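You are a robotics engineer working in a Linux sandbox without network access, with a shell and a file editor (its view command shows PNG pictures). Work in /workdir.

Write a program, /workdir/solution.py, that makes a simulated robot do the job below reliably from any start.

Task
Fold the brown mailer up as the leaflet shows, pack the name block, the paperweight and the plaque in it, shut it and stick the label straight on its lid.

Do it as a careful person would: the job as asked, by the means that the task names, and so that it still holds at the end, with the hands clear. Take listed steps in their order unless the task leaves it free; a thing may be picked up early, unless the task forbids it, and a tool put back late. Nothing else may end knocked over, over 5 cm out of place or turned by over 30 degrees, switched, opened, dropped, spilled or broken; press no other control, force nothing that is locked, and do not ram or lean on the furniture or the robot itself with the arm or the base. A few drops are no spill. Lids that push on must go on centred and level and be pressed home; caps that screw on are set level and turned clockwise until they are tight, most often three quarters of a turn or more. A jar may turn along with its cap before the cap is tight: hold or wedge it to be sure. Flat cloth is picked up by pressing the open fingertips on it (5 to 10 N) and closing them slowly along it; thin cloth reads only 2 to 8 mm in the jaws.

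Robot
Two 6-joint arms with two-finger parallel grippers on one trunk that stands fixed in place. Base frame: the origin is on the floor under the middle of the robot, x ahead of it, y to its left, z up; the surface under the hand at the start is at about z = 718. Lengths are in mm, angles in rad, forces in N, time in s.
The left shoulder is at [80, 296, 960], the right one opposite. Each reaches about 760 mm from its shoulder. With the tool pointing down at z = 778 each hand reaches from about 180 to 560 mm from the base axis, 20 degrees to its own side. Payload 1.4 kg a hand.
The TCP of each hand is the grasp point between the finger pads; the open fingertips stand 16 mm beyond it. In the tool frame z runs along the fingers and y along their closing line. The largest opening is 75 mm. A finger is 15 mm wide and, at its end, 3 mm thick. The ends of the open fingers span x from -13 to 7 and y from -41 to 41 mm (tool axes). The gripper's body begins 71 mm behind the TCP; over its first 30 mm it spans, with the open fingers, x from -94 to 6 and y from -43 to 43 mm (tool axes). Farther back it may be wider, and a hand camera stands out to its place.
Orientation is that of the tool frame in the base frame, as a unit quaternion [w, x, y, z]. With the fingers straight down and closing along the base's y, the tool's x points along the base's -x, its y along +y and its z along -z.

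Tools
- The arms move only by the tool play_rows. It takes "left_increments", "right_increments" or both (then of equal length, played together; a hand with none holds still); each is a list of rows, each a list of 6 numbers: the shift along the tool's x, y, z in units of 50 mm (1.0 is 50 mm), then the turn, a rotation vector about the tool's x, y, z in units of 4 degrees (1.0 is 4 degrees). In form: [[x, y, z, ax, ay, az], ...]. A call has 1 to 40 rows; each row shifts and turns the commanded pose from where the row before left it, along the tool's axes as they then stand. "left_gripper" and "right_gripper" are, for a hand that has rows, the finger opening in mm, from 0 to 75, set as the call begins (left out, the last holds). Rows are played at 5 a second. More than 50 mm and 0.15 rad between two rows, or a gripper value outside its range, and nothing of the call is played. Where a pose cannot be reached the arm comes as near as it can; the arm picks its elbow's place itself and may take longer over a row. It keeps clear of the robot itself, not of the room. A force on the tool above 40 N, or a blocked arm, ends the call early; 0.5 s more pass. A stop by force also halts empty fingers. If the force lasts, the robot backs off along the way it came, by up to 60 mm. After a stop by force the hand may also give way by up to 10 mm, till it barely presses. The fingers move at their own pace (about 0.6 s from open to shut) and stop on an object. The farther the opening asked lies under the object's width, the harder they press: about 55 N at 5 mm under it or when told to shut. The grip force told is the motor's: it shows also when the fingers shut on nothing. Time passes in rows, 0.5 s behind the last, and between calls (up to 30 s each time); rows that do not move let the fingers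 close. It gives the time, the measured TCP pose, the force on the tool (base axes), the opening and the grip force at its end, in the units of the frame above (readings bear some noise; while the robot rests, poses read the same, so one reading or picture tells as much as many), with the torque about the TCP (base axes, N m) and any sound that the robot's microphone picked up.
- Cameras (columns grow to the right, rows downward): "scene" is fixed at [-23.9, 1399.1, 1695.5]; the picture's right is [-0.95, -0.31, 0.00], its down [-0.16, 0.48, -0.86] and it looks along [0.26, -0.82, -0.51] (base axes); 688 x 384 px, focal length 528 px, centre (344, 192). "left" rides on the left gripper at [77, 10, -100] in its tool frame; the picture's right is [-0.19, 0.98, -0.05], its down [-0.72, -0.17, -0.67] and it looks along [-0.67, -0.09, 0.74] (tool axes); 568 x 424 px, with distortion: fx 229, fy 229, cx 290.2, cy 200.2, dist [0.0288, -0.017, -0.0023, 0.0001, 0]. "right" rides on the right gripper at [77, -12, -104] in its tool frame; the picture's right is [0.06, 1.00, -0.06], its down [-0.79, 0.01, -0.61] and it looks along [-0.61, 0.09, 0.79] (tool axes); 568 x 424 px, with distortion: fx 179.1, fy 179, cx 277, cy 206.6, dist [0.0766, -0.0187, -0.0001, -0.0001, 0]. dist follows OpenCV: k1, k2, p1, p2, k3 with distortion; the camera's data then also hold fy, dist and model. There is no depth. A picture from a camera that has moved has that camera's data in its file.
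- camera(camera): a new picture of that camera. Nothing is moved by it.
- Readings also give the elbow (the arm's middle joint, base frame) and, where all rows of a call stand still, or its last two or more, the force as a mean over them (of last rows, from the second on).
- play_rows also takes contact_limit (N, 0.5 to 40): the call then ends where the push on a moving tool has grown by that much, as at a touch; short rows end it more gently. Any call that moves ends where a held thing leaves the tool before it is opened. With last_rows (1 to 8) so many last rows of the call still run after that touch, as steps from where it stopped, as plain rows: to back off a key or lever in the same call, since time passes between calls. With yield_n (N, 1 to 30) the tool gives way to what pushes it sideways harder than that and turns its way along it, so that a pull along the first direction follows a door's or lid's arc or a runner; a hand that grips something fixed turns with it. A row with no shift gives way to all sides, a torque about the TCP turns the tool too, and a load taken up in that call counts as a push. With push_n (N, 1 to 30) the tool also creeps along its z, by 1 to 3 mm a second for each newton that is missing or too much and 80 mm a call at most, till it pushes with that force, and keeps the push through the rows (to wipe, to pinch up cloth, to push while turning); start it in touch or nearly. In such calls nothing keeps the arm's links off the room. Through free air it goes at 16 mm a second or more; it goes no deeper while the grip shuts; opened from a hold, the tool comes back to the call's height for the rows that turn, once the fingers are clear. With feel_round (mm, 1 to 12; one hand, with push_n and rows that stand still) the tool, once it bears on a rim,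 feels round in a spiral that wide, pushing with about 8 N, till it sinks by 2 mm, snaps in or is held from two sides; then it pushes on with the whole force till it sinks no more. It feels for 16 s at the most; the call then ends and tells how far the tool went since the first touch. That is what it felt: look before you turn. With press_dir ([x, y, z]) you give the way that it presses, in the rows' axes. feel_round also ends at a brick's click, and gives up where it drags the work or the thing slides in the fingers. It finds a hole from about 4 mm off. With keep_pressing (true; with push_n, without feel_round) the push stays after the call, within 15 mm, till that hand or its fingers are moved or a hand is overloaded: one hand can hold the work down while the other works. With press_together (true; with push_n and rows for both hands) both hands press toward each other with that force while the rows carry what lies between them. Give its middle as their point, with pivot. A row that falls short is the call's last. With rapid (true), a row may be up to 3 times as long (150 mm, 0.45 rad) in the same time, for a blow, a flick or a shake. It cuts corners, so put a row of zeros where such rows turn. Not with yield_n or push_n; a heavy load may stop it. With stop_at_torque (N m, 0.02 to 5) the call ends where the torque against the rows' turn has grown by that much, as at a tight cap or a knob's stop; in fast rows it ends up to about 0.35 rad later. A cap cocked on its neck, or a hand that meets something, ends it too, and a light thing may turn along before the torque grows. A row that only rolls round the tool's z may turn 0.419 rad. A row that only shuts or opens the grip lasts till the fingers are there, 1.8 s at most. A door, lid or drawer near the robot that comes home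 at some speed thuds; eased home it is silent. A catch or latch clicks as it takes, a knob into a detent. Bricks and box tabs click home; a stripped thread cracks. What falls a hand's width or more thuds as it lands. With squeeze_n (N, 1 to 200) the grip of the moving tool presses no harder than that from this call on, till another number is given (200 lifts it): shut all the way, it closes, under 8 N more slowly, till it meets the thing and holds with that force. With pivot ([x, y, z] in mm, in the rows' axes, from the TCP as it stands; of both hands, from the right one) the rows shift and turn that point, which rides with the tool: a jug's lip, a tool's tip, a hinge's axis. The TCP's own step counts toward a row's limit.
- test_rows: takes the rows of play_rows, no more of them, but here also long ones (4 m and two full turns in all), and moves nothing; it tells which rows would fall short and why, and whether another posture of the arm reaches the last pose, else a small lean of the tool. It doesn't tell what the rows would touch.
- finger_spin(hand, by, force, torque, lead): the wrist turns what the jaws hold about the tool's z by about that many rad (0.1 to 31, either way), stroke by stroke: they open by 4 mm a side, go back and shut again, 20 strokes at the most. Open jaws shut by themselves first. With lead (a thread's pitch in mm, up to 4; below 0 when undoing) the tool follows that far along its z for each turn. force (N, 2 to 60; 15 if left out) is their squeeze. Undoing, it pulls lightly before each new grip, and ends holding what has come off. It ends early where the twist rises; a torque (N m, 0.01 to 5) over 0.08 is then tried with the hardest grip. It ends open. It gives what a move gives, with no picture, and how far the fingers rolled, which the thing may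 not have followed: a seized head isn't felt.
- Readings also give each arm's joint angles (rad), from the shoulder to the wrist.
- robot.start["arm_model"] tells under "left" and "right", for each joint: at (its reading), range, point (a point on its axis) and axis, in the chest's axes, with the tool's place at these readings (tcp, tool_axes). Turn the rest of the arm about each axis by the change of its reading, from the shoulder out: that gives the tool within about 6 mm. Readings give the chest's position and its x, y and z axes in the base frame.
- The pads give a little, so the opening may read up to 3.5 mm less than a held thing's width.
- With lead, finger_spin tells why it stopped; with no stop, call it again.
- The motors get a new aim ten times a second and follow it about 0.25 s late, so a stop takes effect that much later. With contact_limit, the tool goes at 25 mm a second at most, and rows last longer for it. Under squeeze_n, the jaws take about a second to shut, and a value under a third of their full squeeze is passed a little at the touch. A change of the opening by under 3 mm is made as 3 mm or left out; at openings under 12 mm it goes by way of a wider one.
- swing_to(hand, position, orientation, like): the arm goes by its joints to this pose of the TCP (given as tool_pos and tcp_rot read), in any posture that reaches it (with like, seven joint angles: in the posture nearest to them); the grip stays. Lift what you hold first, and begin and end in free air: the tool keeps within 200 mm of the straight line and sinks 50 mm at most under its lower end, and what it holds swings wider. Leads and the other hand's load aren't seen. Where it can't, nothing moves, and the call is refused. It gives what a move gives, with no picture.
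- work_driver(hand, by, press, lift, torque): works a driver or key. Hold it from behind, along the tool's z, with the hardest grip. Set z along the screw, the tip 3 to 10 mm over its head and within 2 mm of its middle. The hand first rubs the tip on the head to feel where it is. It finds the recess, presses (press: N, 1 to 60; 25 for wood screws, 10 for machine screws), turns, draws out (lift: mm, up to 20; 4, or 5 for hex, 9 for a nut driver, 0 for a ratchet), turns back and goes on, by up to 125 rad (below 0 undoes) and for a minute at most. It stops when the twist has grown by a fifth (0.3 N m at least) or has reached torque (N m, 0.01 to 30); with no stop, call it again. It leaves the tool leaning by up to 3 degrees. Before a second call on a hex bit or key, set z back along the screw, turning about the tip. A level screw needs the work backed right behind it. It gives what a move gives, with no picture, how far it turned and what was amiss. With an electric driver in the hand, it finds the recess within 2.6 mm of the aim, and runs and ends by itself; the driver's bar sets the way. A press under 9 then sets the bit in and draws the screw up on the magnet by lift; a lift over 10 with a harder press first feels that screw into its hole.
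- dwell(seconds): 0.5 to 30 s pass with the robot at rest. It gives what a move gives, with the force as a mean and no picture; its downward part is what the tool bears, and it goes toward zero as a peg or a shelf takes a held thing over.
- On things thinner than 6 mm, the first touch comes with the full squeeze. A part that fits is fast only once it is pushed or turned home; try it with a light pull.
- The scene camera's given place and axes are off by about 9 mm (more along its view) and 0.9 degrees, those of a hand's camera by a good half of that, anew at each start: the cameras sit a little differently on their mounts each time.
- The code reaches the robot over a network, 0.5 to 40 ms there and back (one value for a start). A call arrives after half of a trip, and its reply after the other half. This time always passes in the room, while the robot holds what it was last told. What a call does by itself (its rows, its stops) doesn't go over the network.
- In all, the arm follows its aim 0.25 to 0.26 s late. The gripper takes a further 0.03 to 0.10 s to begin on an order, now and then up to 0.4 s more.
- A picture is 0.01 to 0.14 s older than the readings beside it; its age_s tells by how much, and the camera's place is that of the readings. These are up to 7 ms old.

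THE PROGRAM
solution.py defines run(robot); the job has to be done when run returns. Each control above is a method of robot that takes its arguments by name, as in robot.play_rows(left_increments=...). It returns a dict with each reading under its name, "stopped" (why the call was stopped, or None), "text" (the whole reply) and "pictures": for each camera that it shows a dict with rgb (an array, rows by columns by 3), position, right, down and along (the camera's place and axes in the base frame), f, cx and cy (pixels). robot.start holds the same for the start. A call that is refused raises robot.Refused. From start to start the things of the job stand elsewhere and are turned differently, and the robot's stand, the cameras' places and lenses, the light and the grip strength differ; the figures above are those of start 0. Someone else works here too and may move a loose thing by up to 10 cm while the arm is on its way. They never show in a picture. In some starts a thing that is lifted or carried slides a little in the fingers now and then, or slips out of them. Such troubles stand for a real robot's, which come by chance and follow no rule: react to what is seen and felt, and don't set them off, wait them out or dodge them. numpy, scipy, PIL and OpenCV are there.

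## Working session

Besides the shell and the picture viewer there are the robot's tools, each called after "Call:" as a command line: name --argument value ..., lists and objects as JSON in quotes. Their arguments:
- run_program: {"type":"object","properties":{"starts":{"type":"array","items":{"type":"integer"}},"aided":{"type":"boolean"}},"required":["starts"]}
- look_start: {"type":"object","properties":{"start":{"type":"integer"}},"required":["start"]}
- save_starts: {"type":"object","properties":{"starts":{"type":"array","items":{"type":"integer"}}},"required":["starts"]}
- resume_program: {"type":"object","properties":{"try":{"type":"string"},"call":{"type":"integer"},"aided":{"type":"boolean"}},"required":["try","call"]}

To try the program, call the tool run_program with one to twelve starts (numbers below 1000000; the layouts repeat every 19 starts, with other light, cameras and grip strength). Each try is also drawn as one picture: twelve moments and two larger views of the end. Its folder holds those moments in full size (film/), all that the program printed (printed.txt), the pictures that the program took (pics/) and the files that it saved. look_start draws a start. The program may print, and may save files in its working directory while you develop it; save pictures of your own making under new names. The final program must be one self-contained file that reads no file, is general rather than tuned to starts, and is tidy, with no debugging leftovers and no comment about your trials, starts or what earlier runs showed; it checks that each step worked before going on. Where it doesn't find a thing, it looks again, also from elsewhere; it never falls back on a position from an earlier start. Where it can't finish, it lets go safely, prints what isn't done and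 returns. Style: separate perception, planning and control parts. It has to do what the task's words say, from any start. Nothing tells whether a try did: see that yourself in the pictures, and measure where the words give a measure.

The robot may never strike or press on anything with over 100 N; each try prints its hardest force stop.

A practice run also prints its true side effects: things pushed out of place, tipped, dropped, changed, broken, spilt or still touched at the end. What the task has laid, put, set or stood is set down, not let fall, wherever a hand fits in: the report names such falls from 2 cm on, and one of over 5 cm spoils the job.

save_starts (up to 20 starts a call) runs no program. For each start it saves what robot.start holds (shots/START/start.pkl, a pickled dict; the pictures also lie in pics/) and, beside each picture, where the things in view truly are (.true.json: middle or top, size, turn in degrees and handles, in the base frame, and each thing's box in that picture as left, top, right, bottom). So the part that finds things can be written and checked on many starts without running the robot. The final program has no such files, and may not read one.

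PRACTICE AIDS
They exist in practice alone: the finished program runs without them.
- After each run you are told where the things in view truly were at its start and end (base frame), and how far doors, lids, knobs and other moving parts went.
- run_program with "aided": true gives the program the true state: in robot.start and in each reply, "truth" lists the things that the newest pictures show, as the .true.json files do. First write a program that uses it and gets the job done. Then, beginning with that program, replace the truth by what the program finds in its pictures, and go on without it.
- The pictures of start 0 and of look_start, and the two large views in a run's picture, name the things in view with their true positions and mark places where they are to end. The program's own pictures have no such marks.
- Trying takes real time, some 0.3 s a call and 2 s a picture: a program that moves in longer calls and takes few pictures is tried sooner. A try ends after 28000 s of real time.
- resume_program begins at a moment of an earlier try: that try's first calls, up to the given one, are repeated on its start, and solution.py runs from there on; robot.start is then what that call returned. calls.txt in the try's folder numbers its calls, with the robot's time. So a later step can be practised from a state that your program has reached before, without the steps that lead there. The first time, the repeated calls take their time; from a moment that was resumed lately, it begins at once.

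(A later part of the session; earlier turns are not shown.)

```bash
cd /workdir; cat src/hands.py
```

```text
from motion import *

# ======================================================================================================
# Control: looking round, and working in a thing's frame
# ======================================================================================================

SURVEY_JOINTS = ((-.25, -.1, 1.85, 1.42), (-.25, -.25, 1.85, 1.15), (.7, -.25, 1.85, 1.15), (.45, .15, 1.55, 1.42),
                 (-.9, -.1, 1.85, 1.3), (.1, .3, 1.3, 1.2), (.9, .1, 1.6, 1.4), (-1.4, -.1, 1.85, 1.3))
TABLE_FRICTION, SOFTNESS = .58, .25
CAMERA_PLACE = np.array([77, 0, -102.])


def azimuth_to_shoulder(hand, point):
    return np.arctan2(*(SHOULDER[hand] - point)[1::-1]) / DEG


def aimed_at(target, distance, R, aim=22):
    """The pose in which a tool's camera has the target clear of the fingers."""
    return frame(R, target - R @ (CAMERA_PLACE + distance * turn(1, -aim * DEG)[:, 2]))


class Eyes:
    """Takes the hands' cameras to where they see what is needed."""

    def __init__(self, arms, scene):
        self.arms, self.scene, self.belief = arms, scene, scene.belief

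    def within_reach(self, hand, poses, berth=20):
        q, margin = inverse(hand, poses)
        arm = balls(hand, q, 75)
        return (margin > .12) & (clearance(*arm, self.scene.obstacles()) > berth) & (
            apart(arm, self.arms.balls(OTHER[hand])) > 15 + berth)

    def look_at(self, hand, target, distance, azimuth=None, lean=0):
        """A picture of the target, from as near to that side as the arm allows."""
        azimuth = azimuth_to_shoulder(hand, target) if azimuth is None else azimuth
        choices = sorted(product(range(-120, 121, 20), (0, 15, 30, 45), (0, -35, 35, -70, 70), (1, 1.25, 1.6)),
                         key=lambda c: abs(c[0]) + 1.5 * abs(c[1] - lean) + abs(c[2]) / 2 + 150 * c[3])
        poses = np.array([aimed_at(target, distance * farther, leaning(azimuth + swing, by, azimuth + swing + roll))
                          for swing, by, roll, farther in choices])
        possible = self.within_reach(hand, poses)
        if not possible.any():
            return None
        self.arms.travel(hand, poses[possible.argmax()], 75)
        return self.arms.view(hand)

    def look_round(self, postures):
        views = []
        for azimuth, *pitches in postures:
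            for hand in HANDS:
                self.arms.travel(hand, forward(hand, np.array([-SIDE[hand] * azimuth, *pitches, 0, 0]))[0], 75)
                views.append(self.arms.view(hand))
                self.belief.see_fingertips(views[-1])
        return views

    def survey(self):
        """Finds everything on the table."""
        views = []
        for postures in (SURVEY_JOINTS[:4], SURVEY_JOINTS[4:]):
            views += self.look_round(postures)
            first = self.belief.discover_mailer(views[4:])
            if first is None:
                continue
            for view in reversed(views):
                if view is not first:
                    self.belief.refind_mailer(view, 50, 9)
            self.scene.find_fixtures(views)
            self.calibrate()
            self.scene.find_fixtures(views)
            if all([self.scene.find_item(name, views) for name in ITEMS]) and self.scene.feeder is not None:
                return
        raise Setback('the mailer, the label or a thing to be packed is nowhere to be seen')

    def calibrate(self):
        """Learns the arms' errors from pictures of the flat blank in postures that differ widely."""
        random, middle = np.random.default_rng(0), apply(self.belief.box, (0, 50, 0))
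        for hand in HANDS:
            self.arms.park(OTHER[hand])
            home = azimuth_to_shoulder(hand, middle)
            poses = np.array([aimed_at(middle + random.normal(0, 40, 3) * [1, 1, 0], random.uniform(190, 280),
                                       leaning(*random.uniform((-80, 0, -90), (80, 50, 90)) + [home, 0, home]))
                              for _ in range(400)])
            poses = poses[self.within_reach(hand, poses, 45)]
            q = inverse(hand, poses)[0]
            chosen = [norm(q - q.mean(0)).argmin()]
            while len(chosen) < 6:
                chosen.append(norm(q[:, None] - q[chosen]).min(1).argmax())
            for i in sorted(chosen, key=lambda i: q[i, 5]):
                self.arms.travel(hand, poses[i], 75)
                view = self.arms.view(hand)
                self.belief.see_fingertips(view)
                self.belief.see_mailer(view)

    def glance(self, hand):
        return self.belief.see_mailer(self.arms.view(hand), reaches=(6, 3, 3))

    def inspect(self):
        """Measures the mailer's place and folds anew."""
        middle = apply(self.belief.box, (0, 40, 30))
        views = [self.look_at(hand, middle, 260, 140 * SIDE[hand], 15) for hand in HANDS]
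        return [view for view in views if view]

    def locate_item(self, name):
        """Finds an item anew: where it last was, or else anywhere."""
        for postures in (SURVEY_JOINTS[:4], SURVEY_JOINTS, ()):
            spot = level(self.scene.items[name], self.belief.table)[:3, 3]
            hand = min(HANDS, key=lambda hand: norm(SHOULDER[hand] - spot))
            self.arms.park(OTHER[hand])
            view = self.look_at(hand, spot, 240)
            if view and self.spot_item(name, view, 130):
                return
            self.scene.find_item(name, self.look_round(postures))
        raise Setback(f'the {name} is nowhere to be seen')

    def locate_label(self, hand):
        T = level(self.scene.feeder, self.belief.table + FEEDER_HEIGHT)
        for distance, swing in ((190, 0), (240, 50), (240, -50)):
            view = self.look_at(hand, T[:3, 3], distance, self.scene.feeder[2] - 90 + swing)
            if view:
                found, share = measure_label(self.belief, view, T, (10, 10, 4, 1, 1, 10))
                if share > .7:
                    self.scene.feeder = place_of(found)
                    return
        raise Setback('there is no label on the feeder')

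    def spot_item(self, name, view, reach):
        steps = np.arange(-reach, reach + 1, 8)
        if not self.scene.find_item(name, [view], self.scene.items[name][:2] + grid(steps, steps)):
            return False
        self.scene.items[name], _ = measure_item(self.belief, view, ITEMS[name], self.scene.items[name],
                                                 self.belief.table)
        return True


class Hand:
    """One hand at work in a thing's frame, which a mirror of -1 turns left for right."""

    def __init__(self, eyes, name, mirror=1, partner=None, origin=None):
        self.eyes, self.arms, self.name, self.mirror, self.partner = eyes, eyes.arms, name, mirror, partner
        self.origin = eyes.belief.box if origin is None else origin
        self.angles = eyes.belief.angles if mirror > 0 else swap_sides(eyes.belief.angles)
        self.gripping = self.engaged = False

    def reach(self, key, gap=None):
        self.arms.travel(self.name, placed(key, self.origin, self.mirror).pose, gap)
        self.engaged = True

    def look(self):
        self.eyes.glance(self.name)
        self.origin = self.eyes.belief.box

    def go(self, *keys, gap=None, braced=False, **options):
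        """With braced, the partner takes up most of the sideways force."""
        stops = [{self.name: placed(key, self.origin, self.mirror)} for key in keys]
        if braced:
            holding = self.arms.goal[self.partner]
            for stop in stops:
                stop[self.partner] = Key(holding.pose, holding.force * Z - stop[self.name].force * [.7, .7, 0])
        if gap is not None:
            options[self.name + '_gripper'] = gap
            self.gripping &= gap == 0
        self.arms.play(stops or [{self.name: self.arms.goal[self.name]}], **options)

    def grip(self, squeeze, least, most):
        self.gripping = True
        self.go(gap=0, hold=5, squeeze_n=squeeze)
        self.expect(least <= self.arms.reading[self.name].gap <= most, 'the fingers missed their hold')

    def release(self, gap):
        self.arms.loads.pop(self.name, None)
        self.go(gap=gap, hold=3)

    def drag(self, path):
        """Takes the mailer along a path of places: carried if it is gripped, else slid under the fingers."""
        held = self.arms.goal[self.name]
        poses = level(path, 2 * self.gripping) @ inv(level(path[0], 0)) @ held.pose
        tips = apply(poses, [fingertip(side * self.arms.reading[self.name].gap / 2) for side in (-1, 1)])
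        friction = TABLE_FRICTION * -held.force[2] * unit(np.gradient(tips, axis=0)).mean(1)
        rise = 0
        for some in np.array_split(range(len(path)), len(path) // 5 + 1):
            self.arms.play([{self.name: Key(shift(0, 0, rise) @ poses[i], held.force + friction[i])} for i in some])
            rise += 0 if self.gripping else self.excess()

    def wait(self, seconds):
        self.arms.call('dwell', seconds=seconds)

    def miss(self):
        """From where the fingertips should be to where they are."""
        return apply(self.arms.pose(self.name), fingertip()) - apply(self.arms.goal[self.name].pose, fingertip())

    def excess(self):
        """How much higher the hand should be, to press no harder than it is meant to."""
        return np.clip((self.arms.reading[self.name].force + self.arms.goal[self.name].force)[2] * SOFTNESS, -4, 4)

    def feel_height(self):
        self.origin = shift(0, 0, self.excess()) @ self.origin

    @staticmethod
    def expect(condition, trouble):
        if not condition:
            raise Setback(trouble)

    def leave(self):
        if self.engaged:
            self.engaged = False
            T = self.arms.goal[self.name].pose
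            self.arms.play([{self.name: Key(T)}])
            if self.gripping:
                self.release(min(self.arms.reading[self.name].gap + 20, 75))
            self.arms.play([{self.name: Key(shift(0, 0, up) @ T @ shift(0, 0, -back))}
                            for up, back in ((5, 0), (30, 5), (35, 30))], squeeze_n=200)


class ItemHand(Hand):
    """A hand on its way to a loose item."""

    def __init__(self, eyes, name, item, place):
        super().__init__(eyes, name, origin=level(place, eyes.belief.table))
        self.item, self.planned = item, place

    def look(self):
        self.expect(self.eyes.spot_item(self.item, self.arms.view(self.name), 32), f'the {self.item} has gone')
        change = self.eyes.scene.items[self.item] - self.planned
        change[2] = wrap(change[2], 180) * (ITEMS[self.item].corner_count == 4)
        self.expect(norm(change) < 25, f'the {self.item} has moved')
        self.origin = level(self.planned + change, self.eyes.belief.table)


class LabelHand(Hand):
    """A hand on its way to the label feeder."""

    def __init__(self, eyes, name):
        super().__init__(eyes, name, origin=level(eyes.scene.feeder, eyes.belief.table + FEEDER_HEIGHT))

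    def look(self):
        T, share = measure_label(self.eyes.belief, self.arms.view(self.name), self.origin, (10, 10, 4, 1, 1, 10))
        if share > .6:
            self.origin = level(place_of(T), T[2, 3])
```

```bash
cd /workdir; cat src/folds.py src/steps.py
```

```text
from hands import *

# ======================================================================================================
# Control: what a hand does to the mailer, in the mailer's frame and for its right side
# ======================================================================================================

PRY_GAP, CREASE_TIME = 40, 8


def at(point, R, force=(0, 0, 0), offset=0):
    return Key(tool_at(np.asarray(point, float), R, offset), np.asarray(force, float))


def raised(key, height):
    return Key(shift(0, 0, height) @ key.pose)


def backed(key, distance):
    return Key(key.pose @ shift(0, 0, -distance))


def bearing(key, newtons):
    return Key(key.pose, -newtons * Z)


def across(toward, lean, camera, tilt):
    """A tool that closes along an azimuth and leans that way, then tilts toward its camera (1: at the left)."""
    return leaning(toward, lean, toward + 90 * camera) @ turn(1, -tilt * DEG)


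class Crease:
    """Puts a fingertip on the outer face of a panel that hinges on the floor."""

    def __init__(self, name, along, camera, tilt):
        self.outward, self.camera, self.tilt = PANELS[name].outward, camera, tilt
        self.origin = PANELS[name].hinge + along * abs(np.cross(Z, self.outward))

    def key(self, fold, radius, lean, gap=0, push=0, lift=0, down=0, above=0):
        out, normal = (np.cos(a * DEG) * self.outward + np.sin(a * DEG) * Z for a in (fold, fold + 90))
        R = across(np.arctan2(self.outward[1], self.outward[0]) / DEG, lean, self.camera, self.tilt)
        return at(self.origin + radius * out - HALF_CARD * normal + (above + self.tilt / 15) * Z, R,
                  lift * normal - push * out - down * Z, self.camera * (gap / 2 if gap else -2.5))


def touch(hand, key, force):
    """Comes down on a key, ever more slowly, and presses there."""
    light = min(force, 7)
    hand.go(*(raised(key, height) for height in (12, 8, 6, 4, 2, 0)), bearing(key, light / 2), bearing(key, light),
            hold=1)
    hand.feel_height()
    hand.go(bearing(key, (light + force) / 2), bearing(key, force))


def pin(hand, point, R, force, gap=0):
    key = at((*point, HALF_CARD)[:3], R)
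    hand.reach(raised(key, 30), gap)
    hand.look()
    touch(hand, key, force)


def grip_wall(hand, point, R, force):
    key = at(point, R)
    hand.reach(raised(key, 45), 32)
    hand.look()
    hand.go(key)
    hand.grip(40, 1, 14)
    hand.go(bearing(key, force))


def grip_ears(hand, lean):
    """Pinches the ends of both ears and presses them down, which pulls the front and back wall upright."""
    if hand.angles['back'] < 77:
        def on_ear(fold, force=0):
            T = about(PANELS['back'].hinge, X, fold - 90) @ at((85, 17, 12), leaning(-90, 40, -90)).pose
            return Key(T, -force * Z)

        hand.reach(backed(on_ear(hand.angles['back']), 60), 24)
        hand.look()
        hand.go(on_ear(hand.angles['back']))
        hand.grip(20, 1, 9)
        hand.go(on_ear(84, 4), on_ear(93, 4), on_ear(95, 8), hold=10)
        hand.go(on_ear(93))
        hand.go(gap=24, hold=2)
    else:
        hand.reach(at((85, 0, 68), leaning(-90, lean, -90)), 30)
        hand.look()
    key = at((85, 5, 8), leaning(-90, lean, -90))
    hand.go(raised(key, 9))
    hand.grip(22, 1, 9)
    hand.go(*(bearing(raised(key, height), force)
              for height, force in ((8, 5), (6, 9), (4, 13), (2, 13), (0, 13), (0, 13), (0, 7))), hold=1)
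    hand.go(gap=0, hold=1, squeeze_n=200)


def pry(hand, crease, radius, angle, leans, pushes, lift, bow=0):
    """Lifts a flat panel by the friction of one finger pad on its cut edge."""
    def key(fold=0, out=0, **load):
        share = fold / angle
        return crease.key(fold, radius + out - bow * share ** 2, np.interp(share, (0, 1), leans), PRY_GAP, **load)

    hand.reach(key(out=9, above=30), PRY_GAP)
    hand.look()
    touch(hand, key(out=7), 7)
    hand.go(key(out=7, down=1), key(push=6, down=3), key(push=13, down=5), hold=1, braced=True)
    hand.go(key(push=3, down=8), hold=1, braced=True)
    hand.go(key(push=pushes[0], down=4 + .4 * pushes[0]), braced=True)
    folds = np.r_[np.arange(-1, 3) / radius / DEG, np.linspace(4 / radius / DEG, angle, 10)]
    hand.go(*(key(fold, push=np.interp(fold, (0, angle), pushes), lift=np.interp(fold, (0, 15), (0, lift)))
              for fold in folds), braced=True)
    slipped = norm(hand.miss()) > 5 + pushes[1]
    hand.go(key(angle), key(angle * .7), key(angle * .4), key(angle * .4, 14), braced=True)
    hand.expect(not slipped, 'the finger slipped off the edge')


def pry_front(hand, tilt):
    crease = Crease('front', 40, 1, tilt)
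    if hand.angles['front'] < 5:
        pry(hand, crease, 54, 30, (7, 7), (12, 14), 4)
    pry(hand, crease, 54, 64, (18, 33), (9, 4), 3.5)


def push_over(hand, crease, start):
    """Pushes a wall over, far enough to spring back to upright, and holds it there while its crease sets."""
    def key(fold, lift=0):
        return crease.key(fold, 45, np.interp(fold, (70, 140), (52, 40)), lift=lift)

    hand.go(*(key(fold, np.interp(fold, (40, 140), (3.5, 6.5)))
              for fold in (*np.linspace(start, 130, 11), 136, 141, 145, 148, 150, 152)))
    hand.wait(2 * CREASE_TIME)
    hand.go(*map(key, range(145, 59, -20)), crease.key(40, 70, 52))


def fold_front(hand, tilt):
    crease, rest = Crease('front', 40, 1, tilt), hand.angles['front']
    hand.reach(crease.key(max(rest - 25, 0), 85, 50, above=25), 0)
    hand.look()
    hand.go(crease.key(max(rest - 12, 8), 62, 50))
    push_over(hand, crease, rest)


def fold_back(hand, tilt):
    """Lifts the lid's far edge, slips in under it, and pushes it up, each time from nearer to the floor.

    In the end the lid rests on the other hand, which bends it straight again."""
    def key(fold, radius, torque=0):
        return crease.key(fold, radius, 55, lift=torque / radius)

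    crease, rest = Crease('back', 10, -1, tilt), hand.angles['back']
    if rest + hand.angles['lid'] < 5:
        pry(hand, crease, 207, 36, (20, 20), (7, 6), 1.2, bow=5)
        hand.go(crease.key(0, 224, 50, above=30), gap=0)
    else:
        hand.reach(crease.key(0, 224, 50, above=30), 0)
        hand.look()
    if rest < 20:
        hand.go(crease.key(0, 218, 50, above=12), crease.key(0, 213, 50, above=4),
                crease.key(0, 203, 50, push=1, above=4), crease.key(2, 195, 50, push=3, above=4),
                crease.key(8, 182, 55, push=2))
        hand.go(*(key(fold, 178, 240) for fold in range(15, 86, 10)), step=20, hold=15)
        hand.go(key(60, 180), key(35, 180), key(12, 180))
    if rest < 45:
        hand.go(key(10, 125), *(key(fold, 118, 240) for fold in range(25, 106, 10)), step=20, hold=15)
        hand.go(key(75, 120), key(45, 120), key(20, 110))
    hand.go(key(30, 45), step=20)
    push_over(hand, crease, 45)
    hand.go(key(20, 130), key(15, 180))


def fold_ear(hand, end, R):
    name = f'right {end} ear'
    rest = min(hand.angles[name], 0)

    def key(fold, radius=36, off=5, load=0):
        T = panel_frame(name, {**hand.angles, name: fold})
        y = PANELS[end].outward[1] * np.interp(fold, (45, 90, 140), (80, 69, 62))
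        return at(apply(T, (85 + radius, y, -off)), R, load * T[:3, 2])

    hand.reach(key(rest, 40, 18), 0)
    hand.look()
    hand.go(*(key(fold, load=min(2.5, (fold - rest) / 15)) for fold in (*np.arange(rest, 138, 15), 143)))
    hand.wait(CREASE_TIME)
    hand.go(*map(key, range(130, 39, -15)))


def raise_side(hand, tilt, lean):
    crease = Crease('right outer', -27, -1, tilt)
    if hand.angles['right outer'] < 5:
        pry(hand, crease, 116.5, 45, (12, 12), (7, 4.5), 1.5)
        hand.go(crease.key(0, 134, 38, above=40), gap=0)
    else:
        hand.reach(crease.key(0, 134, 38, above=40), 0)
        hand.look()
    hand.go(crease.key(0, 132, lean, above=15), crease.key(0, 127, lean, above=6),
            crease.key(0, 110, lean, push=1, above=6), crease.key(10, 100, lean, push=1),
            *(crease.key(fold, 100, lean, lift=1.5) for fold in (20, 35, 50, 65, 80)), hold=10)
    hand.go(*(crease.key(fold, 102, lean) for fold in (60, 40, 22)), crease.key(20, 135, 30))


def fold_side(hand, tilt, lean):
    """Rolls the side over the ears with one finger, and pinches it till its tabs click."""
    def key(x, z, gap, inward=0, down=0, toward=-90):
        return at((x, -3, z), leaning(toward, lean, -90), (-inward, 0, -down), gap / 2 + 1.5)

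    crease = Crease('right outer', -27, -1, tilt)
    hand.reach(crease.key(20, 135, 30), 0)
    hand.look()
    hand.go(crease.key(18, 104, 35), *(crease.key(fold, 100, 35, lift=1.5) for fold in (35, 50, 65)))
    hand.go(key(100, 98, 0, 1.5, toward=-55), squeeze_n=200)
    hand.go(key(76, 98, 50, 2, toward=-70), key(58, 88, 50, 2, 2), key(50, 72, 50, 2, 3), key(48, 59, 50, 0, 4),
            key(50, 42, 50, 0, 4), gap=50)
    for x, z, gap, down in ((55.5, 33, 38, 4), (64, 22, 27, 4), (74, 15, 16, 3), (80, 13, 6, 3)):
        hand.go(key(x, z, gap, 0, down), gap=gap, hold=1)
    hand.go(key(69, 15, 30), gap=30, hold=3)
    hand.go(key(69, 70, 30))
    hand.go(key(79, 66, 0), gap=0, hold=2)
    hand.go(key(79, 57, 0), key(79, 57, 0, 0, 16), hold=2)


def bend_by_grip(hand, keys, back, time):
    """Takes a flap by its faces at the first key, bends it through the others, and eases it back."""
    hand.reach(backed(keys[0], 50), 30)
    hand.look()
    hand.go(keys[0])
    hand.grip(35, 1, 9)
    hand.go(*keys, hold=1)
    hand.wait(time)
    hand.go(*back)
    hand.go(gap=30, hold=2)
    hand.go(backed(back[-1], 50))


def bend_wing(hand, slant):
    def key(fold):
        T = panel_frame('right wing', {**hand.angles, 'right wing': fold})
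        return Key(T @ tool_at(np.array([101, 160.5, 0]), axes(-heading(90 - slant), X)))

    bend_by_grip(hand, [key(fold) for fold in np.linspace(hand.angles['right wing'], 100, 11)],
                 [key(fold) for fold in range(90, 54, -7)], 5)


def crimp_wing(hand, lean):
    """Straddles the lid from the side, which sweeps the wing in, and squeezes the two together."""
    def key(gap, inward=34, off=2, push=0):
        point = apply(panel_frame('lid', hand.angles), (77 - inward, 153.5, -off))
        return at(point, leaning(0, lean, 0), -push * X, -gap / 2)

    hand.reach(key(38, -48, 8), 38)
    hand.look()
    hand.go(*(key(38, inward, 7, 4) for inward in (-10, 10, 34)), step=12, hold=1)
    for gap in (24, 14):
        hand.go(key(gap), gap=gap, hold=3, squeeze_n=20)
    hand.wait(CREASE_TIME)
    hand.go(key(66, 34, 7), gap=66, hold=2)
    hand.go(key(66, -25, 7), step=15)


def bend_tuck(hand, slant):
    def key(lid, tuck, down=0):
        T = panel_frame('tuck', {**hand.angles, 'lid': lid, 'tuck': tuck})
        return Key(T @ tool_at(np.array([45, 242, 0]), axes(-heading(90 - slant), X)), -down * Z)

    bend_by_grip(hand, [key(hand.angles['lid'], hand.angles['tuck']), key(-8, 45), key(-15, 85, 2), key(-28, 104, 3)],
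                 [key(-22, 80), key(-16, 62)], CREASE_TIME)


def shut_lid(hand, tilt):
    """Cradles the corner of lid and tuck flap between the fingers, and leads the flap in behind the front."""
    def key(fold, load, gap=33):
        pitch = max(0, fold - 33) if gap == 33 else 0
        behind = gap * np.sin((23 + fold - pitch) * DEG) / np.sin(113 * DEG) - 2.3 if gap == 33 else 26
        point = apply(panel_frame('lid', {'back': 90, 'lid': fold}), (5, 212 - behind, -HALF_CARD))
        return at(point, across(-90, pitch, 1, tilt), (0, -.2 * load * (fold < 80), -load), -gap / 2)

    rest = min(hand.angles['lid'], 60)
    hand.reach(raised(key(rest - 3, 0), 45), 33)
    hand.look()
    hand.go(*(key(fold, 4) for fold in np.linspace(rest, 72, 12)), step=8)
    hand.go(key(74, 3, 42), gap=42, hold=1)
    hand.go(key(82, 3, 42), key(90, 3, 42), key(90, 8, 42), step=6, hold=1)
    hand.expect(hand.miss()[2] < 8, 'the lid does not go down')
    hand.wait(CREASE_TIME)
from loads import *

# ======================================================================================================
# Planning: the steps of the job, and the ways in which each can be done
# ======================================================================================================

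Step = namedtuple('Step', 'name subject least result ways')
Handle = namedtuple('Handle', 'role drag')
# For each item: its spot in the mailer, the closing direction, the lean, and the cameras' sides with tilts.
PACKING = {'name block': ((-20, 24), -90, 20, ((-1, 0), (-1, 15), (1, 15), (1, 30), (-1, 30))),
           'paperweight': ((43, -3), -90, 10, ((1, 0), (1, 15), (-1, 15), (-1, 25))),
           'plaque': ((-22, -17), 0, 0, ((-1, 30), (-1, 38)))}


class Role:
    """What one hand does in a step; risk tells how far that is from the preferred way to do it."""

    def __init__(self, hand, mirror, action, *arguments, risk=0):
        self.hand, self.mirror, self.action, self.arguments, self.risk = hand, mirror, action, arguments, risk

    def act(self, actor):
        self.action(actor, *self.arguments)


def roles(hand, mirror, action, *choices):
    """An action with every combination of its arguments, which are listed from the preferred one on."""
    return [Role(hand, mirror, action, *(value for _, value in picks), risk=sum(rank for rank, _ in picks))
            for picks in product(*map(enumerate, choices))]


def risk_of(way):
    return sum(role.risk for role in way)


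def wall_ways(action, point, leans, force):
    """One hand works on the front or the back wall while the other pins the floor down."""
    ways = []
    for hand, mirror in product(HANDS, (1, -1)):
        holders = [role for camera in (1, -1) for role in roles(
            OTHER[hand], mirror, pin, [point], [across(-90, lean, camera, tilt) for lean, tilt in leans], [force])]
        ways += product(roles(hand, mirror, action, (0, 15, 30)), holders)
    return ways


def side_steps(hand):
    """The steps for the side of the mailer that this hand has before it."""
    mirror, other = -SIDE[hand], OTHER[hand]
    on_floor = roles(other, -mirror, pin, [(25, 0)], [leaning(toward, lean, toward) for toward, lean in (
        (-15, 35), (-35, 35), (0, 35), (-15, 22), (-50, 25))], [16], [50])
    on_front = roles(other, -mirror, grip_wall, [(50, -53.5, 27)], [leaning(0, lean, 0) for lean in (45, 35, 55)], [9])
    on_side = (roles(other, -mirror, grip_ears, (35, 25)) if hand == 'right' else
               roles(other, -mirror, grip_wall, [(84.5, 0, 25)], [leaning(-90, lean, -90) for lean in (30, 20)], [7]))
    if FLOOR:
        on_side = on_floor

    def step(name, part, least, result, action, choices, holders):
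        return Step(name.format(hand), f'{hand} {part}', least, {f'{hand} {k}': v for k, v in result.items()},
                    list(product(roles(hand, mirror, action, *choices), holders)))

    rolled = dict.fromkeys(('outer', 'top', 'inner', 'front ear', 'back ear'), 90)
    return ([step(f'fold the {{}} {end} ear', f'{end} ear', 66, {f'{end} ear': 85}, fold_ear,
                  ([end], [leaning(toward, 49, camera + roll) for roll in (0, 20)]), on_floor)
             for end, toward, camera in (('front', -10, -125), ('back', -30, -133))],
            [step('raise the {} side', 'outer', 22, {'outer': 38}, raise_side, ((0, 15), (50, 44, 38)), on_floor)],
            [step('roll the {} side in', 'inner', 75, rolled, fold_side, ((0, 15), (28, 20)), on_side)],
            [step('bend the {} wing', 'wing', 35, {'wing': 55}, bend_wing, [(50, 65)], on_front),
             step('crimp the {} wing', 'wing', 84, {'wing': 92}, crimp_wing, [(55, 65)], on_front)])


FLOOR = False
def packing_step(name):
    spot, toward, lean, styles = PACKING[name]
    return Step(f'pack the {name}', name, None, {},
                [(Role(hand, 1, set_down, item_grasp(name, toward, *style), np.r_[spot, HALF_CARD], lean),)
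                 for hand, style in product(HANDS, styles)])


def parking_roles(name):
    return [Role(hand, 1, set_down, item_grasp(name, toward, 1, tilt), np.zeros(3), 0, risk=abs(tilt) / 15)
            for tilt, toward, hand in product((0, 20, 40, 55, -15, -30), (90, 0), HANDS)
            if toward or ITEMS[name].size[0] < 60]


def label_step(peelings):
    ways = []
    for hand in HANDS:
        pressers = [Role(OTHER[hand], 1, press_label, leaning(toward, lean, toward))
                    for lean, toward in product((30, 45), 90 - SIDE[hand] * np.array([90, 55, 120]))]
        ways += product(pressers, [Role(hand, 1, lay_label, swing, camera, slope, risk=(abs(swing) + slope) / 10)
                                   for (peeler, swing, camera), slope in product(peelings, (42, 52)) if peeler == hand])
    return Step('stick the label on', 'label', None, {}, ways)


def job_steps(peelings):
    """All steps in their order, given the roles by which the label can be had from its feeder."""
    walls = [Step('pry the front wall up', 'front', 11, {'front': 20},
                  wall_ways(pry_front, (40, 30), list(product((-20, -8), (0, 20, 40))), 22)),
             Step('fold the back wall', 'back', 68, {'back': 85, 'lid': -3},
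                  wall_ways(fold_back, (10, -38), list(product([16], (0, 15, 30))), 20)),
             Step('fold the front wall', 'front', 72, {'front': 83},
                  wall_ways(fold_front, (40, 14), list(product((4, 12), (20, 35, 50))), 18))]
    ears, outsides, insides, wings = (right + left for right, left in zip(side_steps('right'), side_steps('left')))
    tuck_ways = [way for hand in HANDS for way in product(
        roles(hand, -SIDE[hand], bend_tuck, (45, 60)),
        roles(OTHER[hand], SIDE[hand], grip_wall, [(50, -53.5, 27)], [leaning(0, lean, 0) for lean in (45, 55)], [9]))]
    return [*walls, *ears, *outsides, *insides, *map(packing_step, PACKING), *wings,
            Step('bend the tuck flap', 'tuck', 45, {'tuck': 58, 'lid': -4}, tuck_ways),
            Step('shut the lid', 'lid', 85, {'lid': 92, 'tuck': 88},
                 [(role,) for hand in HANDS for role in roles(hand, -SIDE[hand], shut_lid, (15, 30))]),
            label_step(peelings)]


def handles(angles):
    """The holds by which one hand can move the mailer; drag tells how hard they make it to turn on the spot."""
    def pressing(point, towards, drag):
        return [Handle(role, drag) for hand, mirror in product(HANDS, (1, -1)) for role in roles(
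            hand, mirror, pin, [point], [leaning(toward, lean, toward) for lean in (12, 32) for toward in towards],
            [21], [75])]

    if angles['lid'] > 60:
        return pressing((0, 0, 55), (0, -45, -90, 45), 350)
    if angles['front'] > 60:
        return [Handle(role, 0) for hand, mirror in product(HANDS, (1, -1)) for role in roles(
            hand, mirror, grip_wall, [apply(panel_frame('front', angles), (30, -81, 0))],
            [across(-90, 92 - angles['front'], 1, tilt) for tilt in (0, 20, 40)], [0])]
    holds = pressing((176, 0), (0, 25, -25, 180), 110) + pressing((115, 0), (0, 25, -25, 180), 120)
    if angles['back'] + angles['lid'] < 5:
        holds += pressing((0, 81), (90, 65, -65, -90), 250) + pressing((0, 236), (90, 70, -70, -90), 180)
        holds += pressing((0, 0), (0, 45, -45), 350)
    return holds
```

```bash
cd /workdir; cat src/planner.py src/job.py
```

```text
from steps import *

# ======================================================================================================
# Planning: where the mailer has to lie for each step, and how it gets there
# ======================================================================================================

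PLACES = grid(np.arange(220, 561, 20), np.arange(-260, 321, 20), np.arange(-180, 180, 10))
PLACE_STEP, PLACE_UNITS = PLACES[1, 1, 1] - PLACES[0, 0, 0], np.array([1, 1, 200 * DEG])
NEIGHBOURS = grid(*[(-1, 0, 1)] * 3)
STRIDES = norm(NEIGHBOURS * PLACE_STEP * PLACE_UNITS)
LID_ACTIONS = fold_back, bend_wing, crimp_wing, bend_tuck, shut_lid
AMPLE, MOVE_COST, NEVER = 20, 200, 1e6


class Ghost:
    """Stands in for a hand, and only notes where an action would take it."""

    def __init__(self, angles):
        self.angles, self.track, self.gap = angles, [], 0

    def reach(self, key, gap=None):
        self.go(key, gap=gap)

    def go(self, *keys, gap=None, **_):
        self.gap = self.gap if gap is None else gap
        self.track += [(key, self.gap) for key in keys]

    def grip(self, *_):
        self.gap = 0

    def miss(self):
        return np.zeros(3)

    def __getattr__(self, _):
        return lambda *_: None


def rehearse(role, angles):
    """The keys of a role that differ enough to need a check each, with the fingers' gap; the last one first."""
    ghost = Ghost(angles if role.mirror > 0 else swap_sides(angles))
    role.act(ghost)
    traits = np.array([np.r_[apply(key.pose, [fingertip(), -WRIST_TO_TCP]).ravel(), 4 * key.force, gap]
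                       for key, gap in ghost.track])
    chosen = [len(traits) - 1]
    while (distance := norm(traits[:, None] - traits[chosen]).min(1)).max() > 35:
        chosen.append(distance.argmax())
    return [ghost.track[i] for i in chosen]


def open_lid(angles):
    """The lid with its flaps as solids in the mailer's frame, while it stands up."""
    if angles.get('back', 0) < 60 or angles['lid'] > 60:
        return []
    return [panel for name, panel in zip(NAMES, panel_solids(np.eye(4), angles)) if hangs_on(name, 'lid')]


def nearest_cell(place):
    offsets = PLACES - place
    offsets[..., 2] = wrap(offsets[..., 2])
    return np.unravel_index(norm(offsets * PLACE_UNITS).argmin(), PLACES.shape[:3])


def descend(start, cost, toll):
    """The path of places along which the cost falls most steeply."""
    cell, moves = nearest_cell(start), NEIGHBOURS.reshape(-1, 3).astype(int)
    path = [np.r_[PLACES[cell][:2], start[2] + wrap(PLACES[cell][2] - start[2])]]
    while True:
        around = (cell + moves) % cost.shape
        onward = (cost + toll)[tuple(around.T)] + STRIDES.ravel()
        if onward.min() > cost[cell] + .01:
            break
        cell = tuple(around[onward.argmin()])
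        path.append(path[-1] + moves[onward.argmin()] * PLACE_STEP)
    path = np.array([start, *path[1:-1], path[-1]])
    path[1:-1] = (path[:-2] + path[1:-1] + path[2:]) / 3
    return resample(path, norm(np.diff(path, axis=0) * PLACE_UNITS), 12)


def alike(name, places):
    """For each place of an item, those that can't be told from it."""
    return places[..., None, :] + np.outer(np.arange(0, 360, 180 if ITEMS[name].corner_count == 4 else 20), Z)


class Planner:
    def __init__(self, scene):
        self.scene, self.belief = scene, scene.belief
        self.known_maps = {}

    def role_ease(self, role, angles, origins, solids=None):
        """The room to spare (mm; below 0: impossible) for a role at many origins, and its postures there."""
        ease, postures, orders = np.full(len(origins), float(AMPLE)), [], []
        for key, gap in rehearse(role, angles):
            live, (q, asked) = ease > 0, np.zeros((2, len(origins), 6))
            T, force = placed(key, origins[live], role.mirror)
            q[live], margin = inverse(role.hand, T)
            asked[live] = loaded(role.hand, q[live], force) - self.belief.joint_errors(role.hand)
            margin = np.minimum(margin, np.minimum(asked - LIMITS[0], LIMITS[1] - asked)[live].min(-1) - .03)
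            tips = apply(T, [fingertip()])[:, 0]
            borne = np.where(tips[:, 2] < self.belief.table + 5, self.scene.over_table(tips) - 8 - gap / 2, AMPLE)
            ease[live] = np.min([ease[live], 150 * margin, borne], 0)
            postures.append((q, gap))
            orders.append(asked)
        lid = [] if role.action in LID_ACTIONS else open_lid(angles)
        for (q, gap), asked in zip(postures, orders):
            live = ease > 0
            centres, radii = balls(role.hand, q[live], gap)
            above = (centres[..., 2] - radii)[:, 2 * len(FINGER_BALLS):].min(-1) - self.belief.table
            ease[live] = np.min([ease[live], clearance(centres, radii, solids or self.scene.fixtures()) - 5, 3 * above,
                                 clearance(*balls(role.hand, asked[live], gap), TRUNK) - 6,
                                 clearance(apply(np.linalg.inv(origins[live]), centres), radii, lid) + 4], 0)
        return ease, postures

    def way_eases(self, ways, angles, origins, enough=np.inf):
        """The room to spare for each way (one role, or a worker and a holder) at each origin."""
        known = {role: self.role_ease(role, angles, origins) for role in {role for way in ways for role in way}}
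        eases = np.array([np.min([known[role][0] for role in way], 0) for way in ways])
        served = np.zeros(len(origins), bool)
        for ease, (worker, *holders) in zip(eases, ways):
            ease[served] = 0
            for holder, (q, gap) in product(holders, known[worker][1]):
                live, (held, held_gap) = ease > 0, known[holder][1][0]
                if live.any():
                    distance = apart(balls(worker.hand, q[live], gap), balls(holder.hand, held[live], held_gap))
                    ease[live] = np.minimum(ease[live], 3 * distance)
            served |= ease > enough
        return eases

    def best_way(self, ways, tried):
        """The easiest way as things stand now, or None; ways that have been tried count for less."""
        eases = self.way_eases(ways, self.belief.angles, self.belief.box[None])[:, 0]
        merit = np.where(eases > 0, np.minimum(eases, 6 + eases / 10) - [risk_of(way) + 2 * tried[way] for way in ways], -NEVER)
        return ways[merit.argmax()] if eases.max() > 0 else None

    def mailer_rim(self, places, angles):
        points = folded(panel_frames(np.eye(4), angles), EDGE_PANEL, EDGE_POINT)[EDGE_BEYOND < 0]
        return apply(level(places, self.belief.box[2, 3]), points[::4])

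    def maps(self, step, angles):
        """For all places: the mailer's distance from fixtures and from falling, and the step's least risk."""
        if step.name not in self.known_maps:
            boxes = level(PLACES, self.belief.box[2, 3])
            room = np.minimum(clearance(self.mailer_rim(PLACES, angles), 0, self.scene.fixtures()),
                              self.scene.over_table(apply(boxes, corners(np.array([150, 90, 0])))).min(-1))
            ways, risk = sorted(step.ways, key=risk_of), np.full(room.shape, NEVER)
            risk[room > 10] = np.where(self.way_eases(ways, angles, boxes[room > 10], 6).T > 6,
                                       [risk_of(way) for way in ways], NEVER).min(1)
            self.known_maps[step.name] = room, risk
        return self.known_maps[step.name]

    def itinerary(self, steps):
        """Paths for the mailer: one to a place that suits the first step, then those that later steps need."""
        angles, stages = self.belief.angles, []
        for step in steps:
            stages.append((*self.maps(step, angles), MOVE_COST * (5 if angles['lid'] > 60 else 1)))
            angles = {**angles, **step.result}
        if stages[0][1].min() == NEVER:
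            raise Setback(f'there is no room to {steps[0].name}')
        rim_points = self.mailer_rim(PLACES, self.belief.angles)
        crowding = sum(clearance(rim_points, 0, [item]) < 15 for item in self.scene.item_solids())
        ahead, tables = np.zeros(PLACES.shape[:3]), []
        for room, risk, move_cost in reversed(stages):
            doubt = 1 - ndimage.uniform_filter((risk < NEVER) * 1., 3, mode=('constant', 'constant', 'wrap'))
            there = ahead + 20 * risk + 300 * doubt + 2 * np.clip(35 - room, 0, None)
            toll = 25 * crowding + 10 * np.clip(20 - room, 0, None) + 1
            toll[[0, -1]] = toll[:, [0, -1]] = NEVER
            via = there
            for _ in range(40):
                via = np.minimum(via, ndimage.grey_erosion(via + toll, structure=-STRIDES, mode='wrap'))
            ahead = np.minimum(there, via + move_cost) - there.min()
            tables.insert(0, (via, toll, there > via + move_cost))
        place, paths = self.belief.state[PLACE], []
        for cost, toll, worth_moving in tables:
            if not paths or worth_moving[nearest_cell(place)]:
                paths.append(descend(place, cost, toll))
                place = paths[-1][-1]
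        return paths

    def best_handle(self, path, tried):
        """The number and role of the hold that gets the mailer farthest along a path, and that part of it."""
        boxes, angles = level(path, self.belief.box[2, 3]), self.belief.angles
        options = []
        for number, handle in enumerate(handles(angles)):
            ease = self.role_ease(handle.role, angles, boxes)[0]
            count = np.r_[ease > 3, False].argmin()
            if count > 1:
                tips = placed(rehearse(handle.role, angles)[0][0], boxes[:count], handle.role.mirror).pose[:, :3, 3]
                twist = handle.drag * abs(np.diff(path[:count, 2])) * DEG
                grip = np.minimum(1, (norm(np.diff(tips, axis=0)) + 1) / (twist + 1)).sum()
                options.append((grip * .6 ** tried[number] + ease[:count].min() / AMPLE, number, handle, count))
        if not options:
            raise Setback('neither hand can move the mailer')
        _, number, handle, count = max(options, key=lambda option: option[0])
        return number, handle.role, path[:count]

    def items_in_the_way(self, way, path):
        """The loose things that the hands or the mailer would touch."""
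        angles, boxes = self.belief.angles, level(path, self.belief.box[2, 3])
        swept = [balls(role.hand, q, gap) for role in way for q, gap in self.role_ease(role, angles, boxes)[1]]
        names = []
        for name, item in zip(self.scene.items, self.scene.item_solids()):
            distances = clearance(self.mailer_rim(path, angles), 0, [item])
            if distances.min() < min(distances[0] - 5, 8) or min(clearance(*arm, [item]).min() for arm in swept) < 5:
                names.append(name)
        return names

    def pick_eases(self, name, putter, places):
        """The room to spare for taking or leaving an item at some places, held as a role that sets it down."""
        solids = (self.scene.fixtures() + self.scene.item_solids(but=name)
                  + [panel for panel in panel_solids(self.belief.box, self.belief.angles)
                     if panel[0][2, 3] > self.belief.table + 8])
        origins = level(places.reshape(-1, 3), self.belief.table)
        picker = Role(putter.hand, 1, pick_up, putter.arguments[0])
        return self.role_ease(picker, {}, origins, solids)[0].reshape(places.shape[:-1])

    def best_pick(self, name, putters):
        """Of some roles that set an item down, the one for which it is easiest to get, and its place; or None."""
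        places = alike(name, self.scene.items[name])
        eases = np.array([self.pick_eases(name, putter, places) for putter in putters])
        putter, place = np.unravel_index(eases.argmax(), eases.shape)
        return (putters[putter], places[place]) if eases.max() > 1 else None

    def distance_from_mailer(self, spots, places):
        shadow = folded(panel_frames(np.eye(4), self.belief.angles), FACE_PANEL, FACE_POINT)[::3]
        return spatial.KDTree(apply(level(places, 0), shadow)[..., :2].reshape(-1, 2)).query(spots[:, :2])[0]

    def best_parking(self, name, packers, paths):
        """A role that puts an item aside, and the places from and to which it takes it; or None.

        The new place is clear of the first path; if it can be, also of the others, and handy for a packer."""
        spots = self.scene.spots(25)
        spots = np.c_[spots, np.full(len(spots), self.belief.table + 10)]
        others = self.scene.fixtures() + self.scene.item_solids(but=name)
        spots = spots[np.min([self.scene.over_table(spots), clearance(spots[:, None], 0, others),
                              self.distance_from_mailer(spots, paths[0])], 0) > 55]
        places = spots[:, None] * [1, 1, 0] + np.outer(np.arange(0, 360, 20), Z)
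        starts = alike(name, self.scene.items[name])
        handy = np.max([self.pick_eases(name, packer, places) for packer in packers], 0).clip(0, 12)
        handy = np.max([np.roll(handy, round(yaw / 20), 1) for yaw in (starts - starts[0])[:, 2]], 0)
        merit = (self.distance_from_mailer(spots, np.vstack(paths))[:, None].clip(0, 170) + 6 * handy
                 + clearance(spots[:, None], 0, others)[:, None].clip(0, 120) / 2
                 - norm((places - starts[0])[..., :2]) / 10)
        options = []
        for putter in parking_roles(name):
            taking = self.pick_eases(name, putter, starts)
            if taking.max() > 1 and (leaving := self.pick_eases(name, putter, places)).max(initial=0) > 6:
                worth = np.where(leaving > 6, merit + 2 * leaving, -NEVER) + 5 * taking.max() - 10 * putter.risk
                options.append((worth.max(), putter, starts[taking.argmax()], places.reshape(-1, 3)[worth.argmax()]))
        return max(options, key=lambda option: option[0])[1:] if options else None

    def peelings(self):
        """For each hand, swing and camera side that allow it, the role that takes the label off its feeder."""
        origin, solids = level([self.scene.feeder], self.belief.table + FEEDER_HEIGHT), self.scene.fixtures(False)
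        eases = {role: self.role_ease(role, {}, origin, solids)[0][0] for hand in HANDS
                 for role in roles(hand, 1, peel_label, (0, 20, -20, 35, 45), (1, -1), (27, 17, 37, 47, 55))}
        enough = np.clip(max(eases.values()) - 2, 0, 8)
        return {(role.hand, *role.arguments[:2]): role for role in reversed(eases) if eases[role] > enough}
from planner import *

# ======================================================================================================
# The job
# ======================================================================================================

MOST_TRIES, MOST_TURNS = 5, 16


class Job:
    def __init__(self, robot):
        self.belief = Belief()
        self.scene = Scene(self.belief)
        self.arms = Arms(robot, self.belief, self.scene.obstacles)
        self.eyes = Eyes(self.arms, self.scene)
        self.planner = Planner(self.scene)
        self.peelings, self.steps = {}, job_steps({})
        self.tried = Counter()

    def do(self):
        for hand in HANDS:
            self.arms.synchronise(hand)
        self.eyes.survey()
        self.peelings = self.planner.peelings()
        self.steps = job_steps(self.peelings)
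        while self.steps:
            self.complete(self.steps[0])
            del self.steps[0]

    def complete(self, step):
        self.tried.clear()
        trouble = 'it does not stay as it should'
        for _ in range(MOST_TURNS):
            tries = sum(self.tried[way] for way in step.ways)
            if self.achieved(step, tries):
                return
            if tries == MOST_TRIES:
                break
            try:
                self.advance(step)
            except Setback as setback:
                trouble = setback
                for hand in HANDS:
                    self.arms.synchronise(hand)
                self.eyes.inspect()
        raise Setback(f'could not {step.name}: {trouble}')

    def achieved(self, step, tries):
        if step.subject in HINGES:
            return self.belief.angles[step.subject] >= step.least * (1 - .02 * max(tries - 1, 0))
        return step.subject in self.scene.settled

    def advance(self, step):
        """Does a step, or else the first thing that has to be done before it."""
        way = self.planner.best_way(step.ways, self.tried)
        if way is None:
            self.move_mailer()
        elif not self.clear_for(way, self.belief.state[PLACE][None], step.subject):
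            if step.subject in ITEMS:
                self.pack(step)
            else:
                self.tried[way] += 1
                (self.stick_label if step.subject == 'label' else self.fold)(way, step)
        self.eyes.inspect()

    @contextmanager
    def hands_for(self, way):
        """The hands for a way's roles; at the end they let go and draw back, whatever has happened."""
        hands = [Hand(self.eyes, role.hand, role.mirror, OTHER[role.hand]) for role in way]
        self.arms.park(OTHER[way[-1].hand])
        with ExitStack() as leaving:
            for hand in reversed(hands):
                leaving.callback(hand.leave)
            yield hands

    def fold(self, way, step):
        with self.hands_for(way) as hands:
            for role, hand in zip(way[::-1], hands[::-1]):
                role.act(hand)
        self.belief.expect_folds(step.result)

    def move_mailer(self):
        number, role, path = self.planner.best_handle(self.planner.itinerary(self.steps)[0], self.tried)
        if not self.clear_for([role], path):
            self.tried[number] += 1
            with self.hands_for([role]) as (hand,):
                role.act(hand)
                hand.drag(path)
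                self.belief.reset(PLACE, path[-1], (30, 30, 15))

    def clear_for(self, way, path, but=None):
        """Puts the loose things aside that lie in the way. Tells whether there were any."""
        names = [name for name in self.planner.items_in_the_way(way, path) if name != but]
        if names:
            self.eyes.locate_item(names[0])
            self.put_aside(names[0], self.planner.itinerary(self.steps))
        return bool(names)

    def put_aside(self, wanted, paths, packers=None):
        """Puts an item out of the way; or, if its neighbours leave no room to get at it, one of them."""
        items = self.scene.items
        for name in sorted(items, key=lambda name: norm((items[name] - items[wanted])[:2])):
            plan = self.planner.best_parking(name, packers or [role for role, in packing_step(name).ways], paths)
            if plan:
                putter, old_place, new_place = plan
                self.carry(name, putter, old_place, level(new_place, self.belief.table))
                items[name] = new_place
                return
            packers = None
        raise Setback(f'the {wanted} is out of reach')

    def pack(self, step):
        name, eases = step.subject, self.planner.way_eases(step.ways, self.belief.angles, self.belief.box[None])
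        packers = [role for (role,), ease in zip(step.ways, eases) if ease > 0]
        self.eyes.locate_item(name)
        pick = self.planner.best_pick(name, packers)
        if pick is None:
            return self.put_aside(name, [self.belief.state[PLACE][None]], packers)
        self.tried[pick[:1]] += 1
        self.carry(name, *pick, self.belief.box)
        self.scene.settled.add(name)
        del self.scene.items[name]

    def carry(self, name, putter, place, destination):
        grasp, hand = putter.arguments[0], ItemHand(self.eyes, putter.hand, name, place)
        self.arms.park(OTHER[hand.name])
        try:
            pick_up(hand, grasp)
            self.arms.loads[hand.name] = apply(inv(grasp.key.pose), corners(ITEMS[name].size))
            self.scene.held, hand.origin = name, destination
            putter.act(hand)
        finally:
            self.scene.held = None
            self.arms.loads.clear()
            hand.leave()

    def stick_label(self, way, _):
        pressing, laying = way
        with self.hands_for(way) as (presser, layer):
            self.eyes.locate_label(layer.name)
            self.peelings[layer.name, *laying.arguments[:2]].act(LabelHand(self.eyes, layer.name))
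            self.arms.loads[layer.name] = apply(inv(label_key(-27, 0, 0, *laying.arguments[:2]).pose),
                                                corners(LABEL_SIZE))
            laying.act(layer)
            pressing.act(presser)
            self.arms.loads.clear()
            let_label_go(layer, *laying.arguments)
            layer.leave()
            self.arms.park(layer.name)
            presser.leave()
            smooth_label(presser, *pressing.arguments)
        self.scene.settled.add('label')


def run(robot):
    job = Job(robot)
    try:
        job.do()
    except Setback as setback:
        print(f'Stopped: {setback}. Not done: {", ".join(step.name for step in job.steps)}.')
    for hand in HANDS:
        with suppress(Setback):
            job.arms.park(hand)
```

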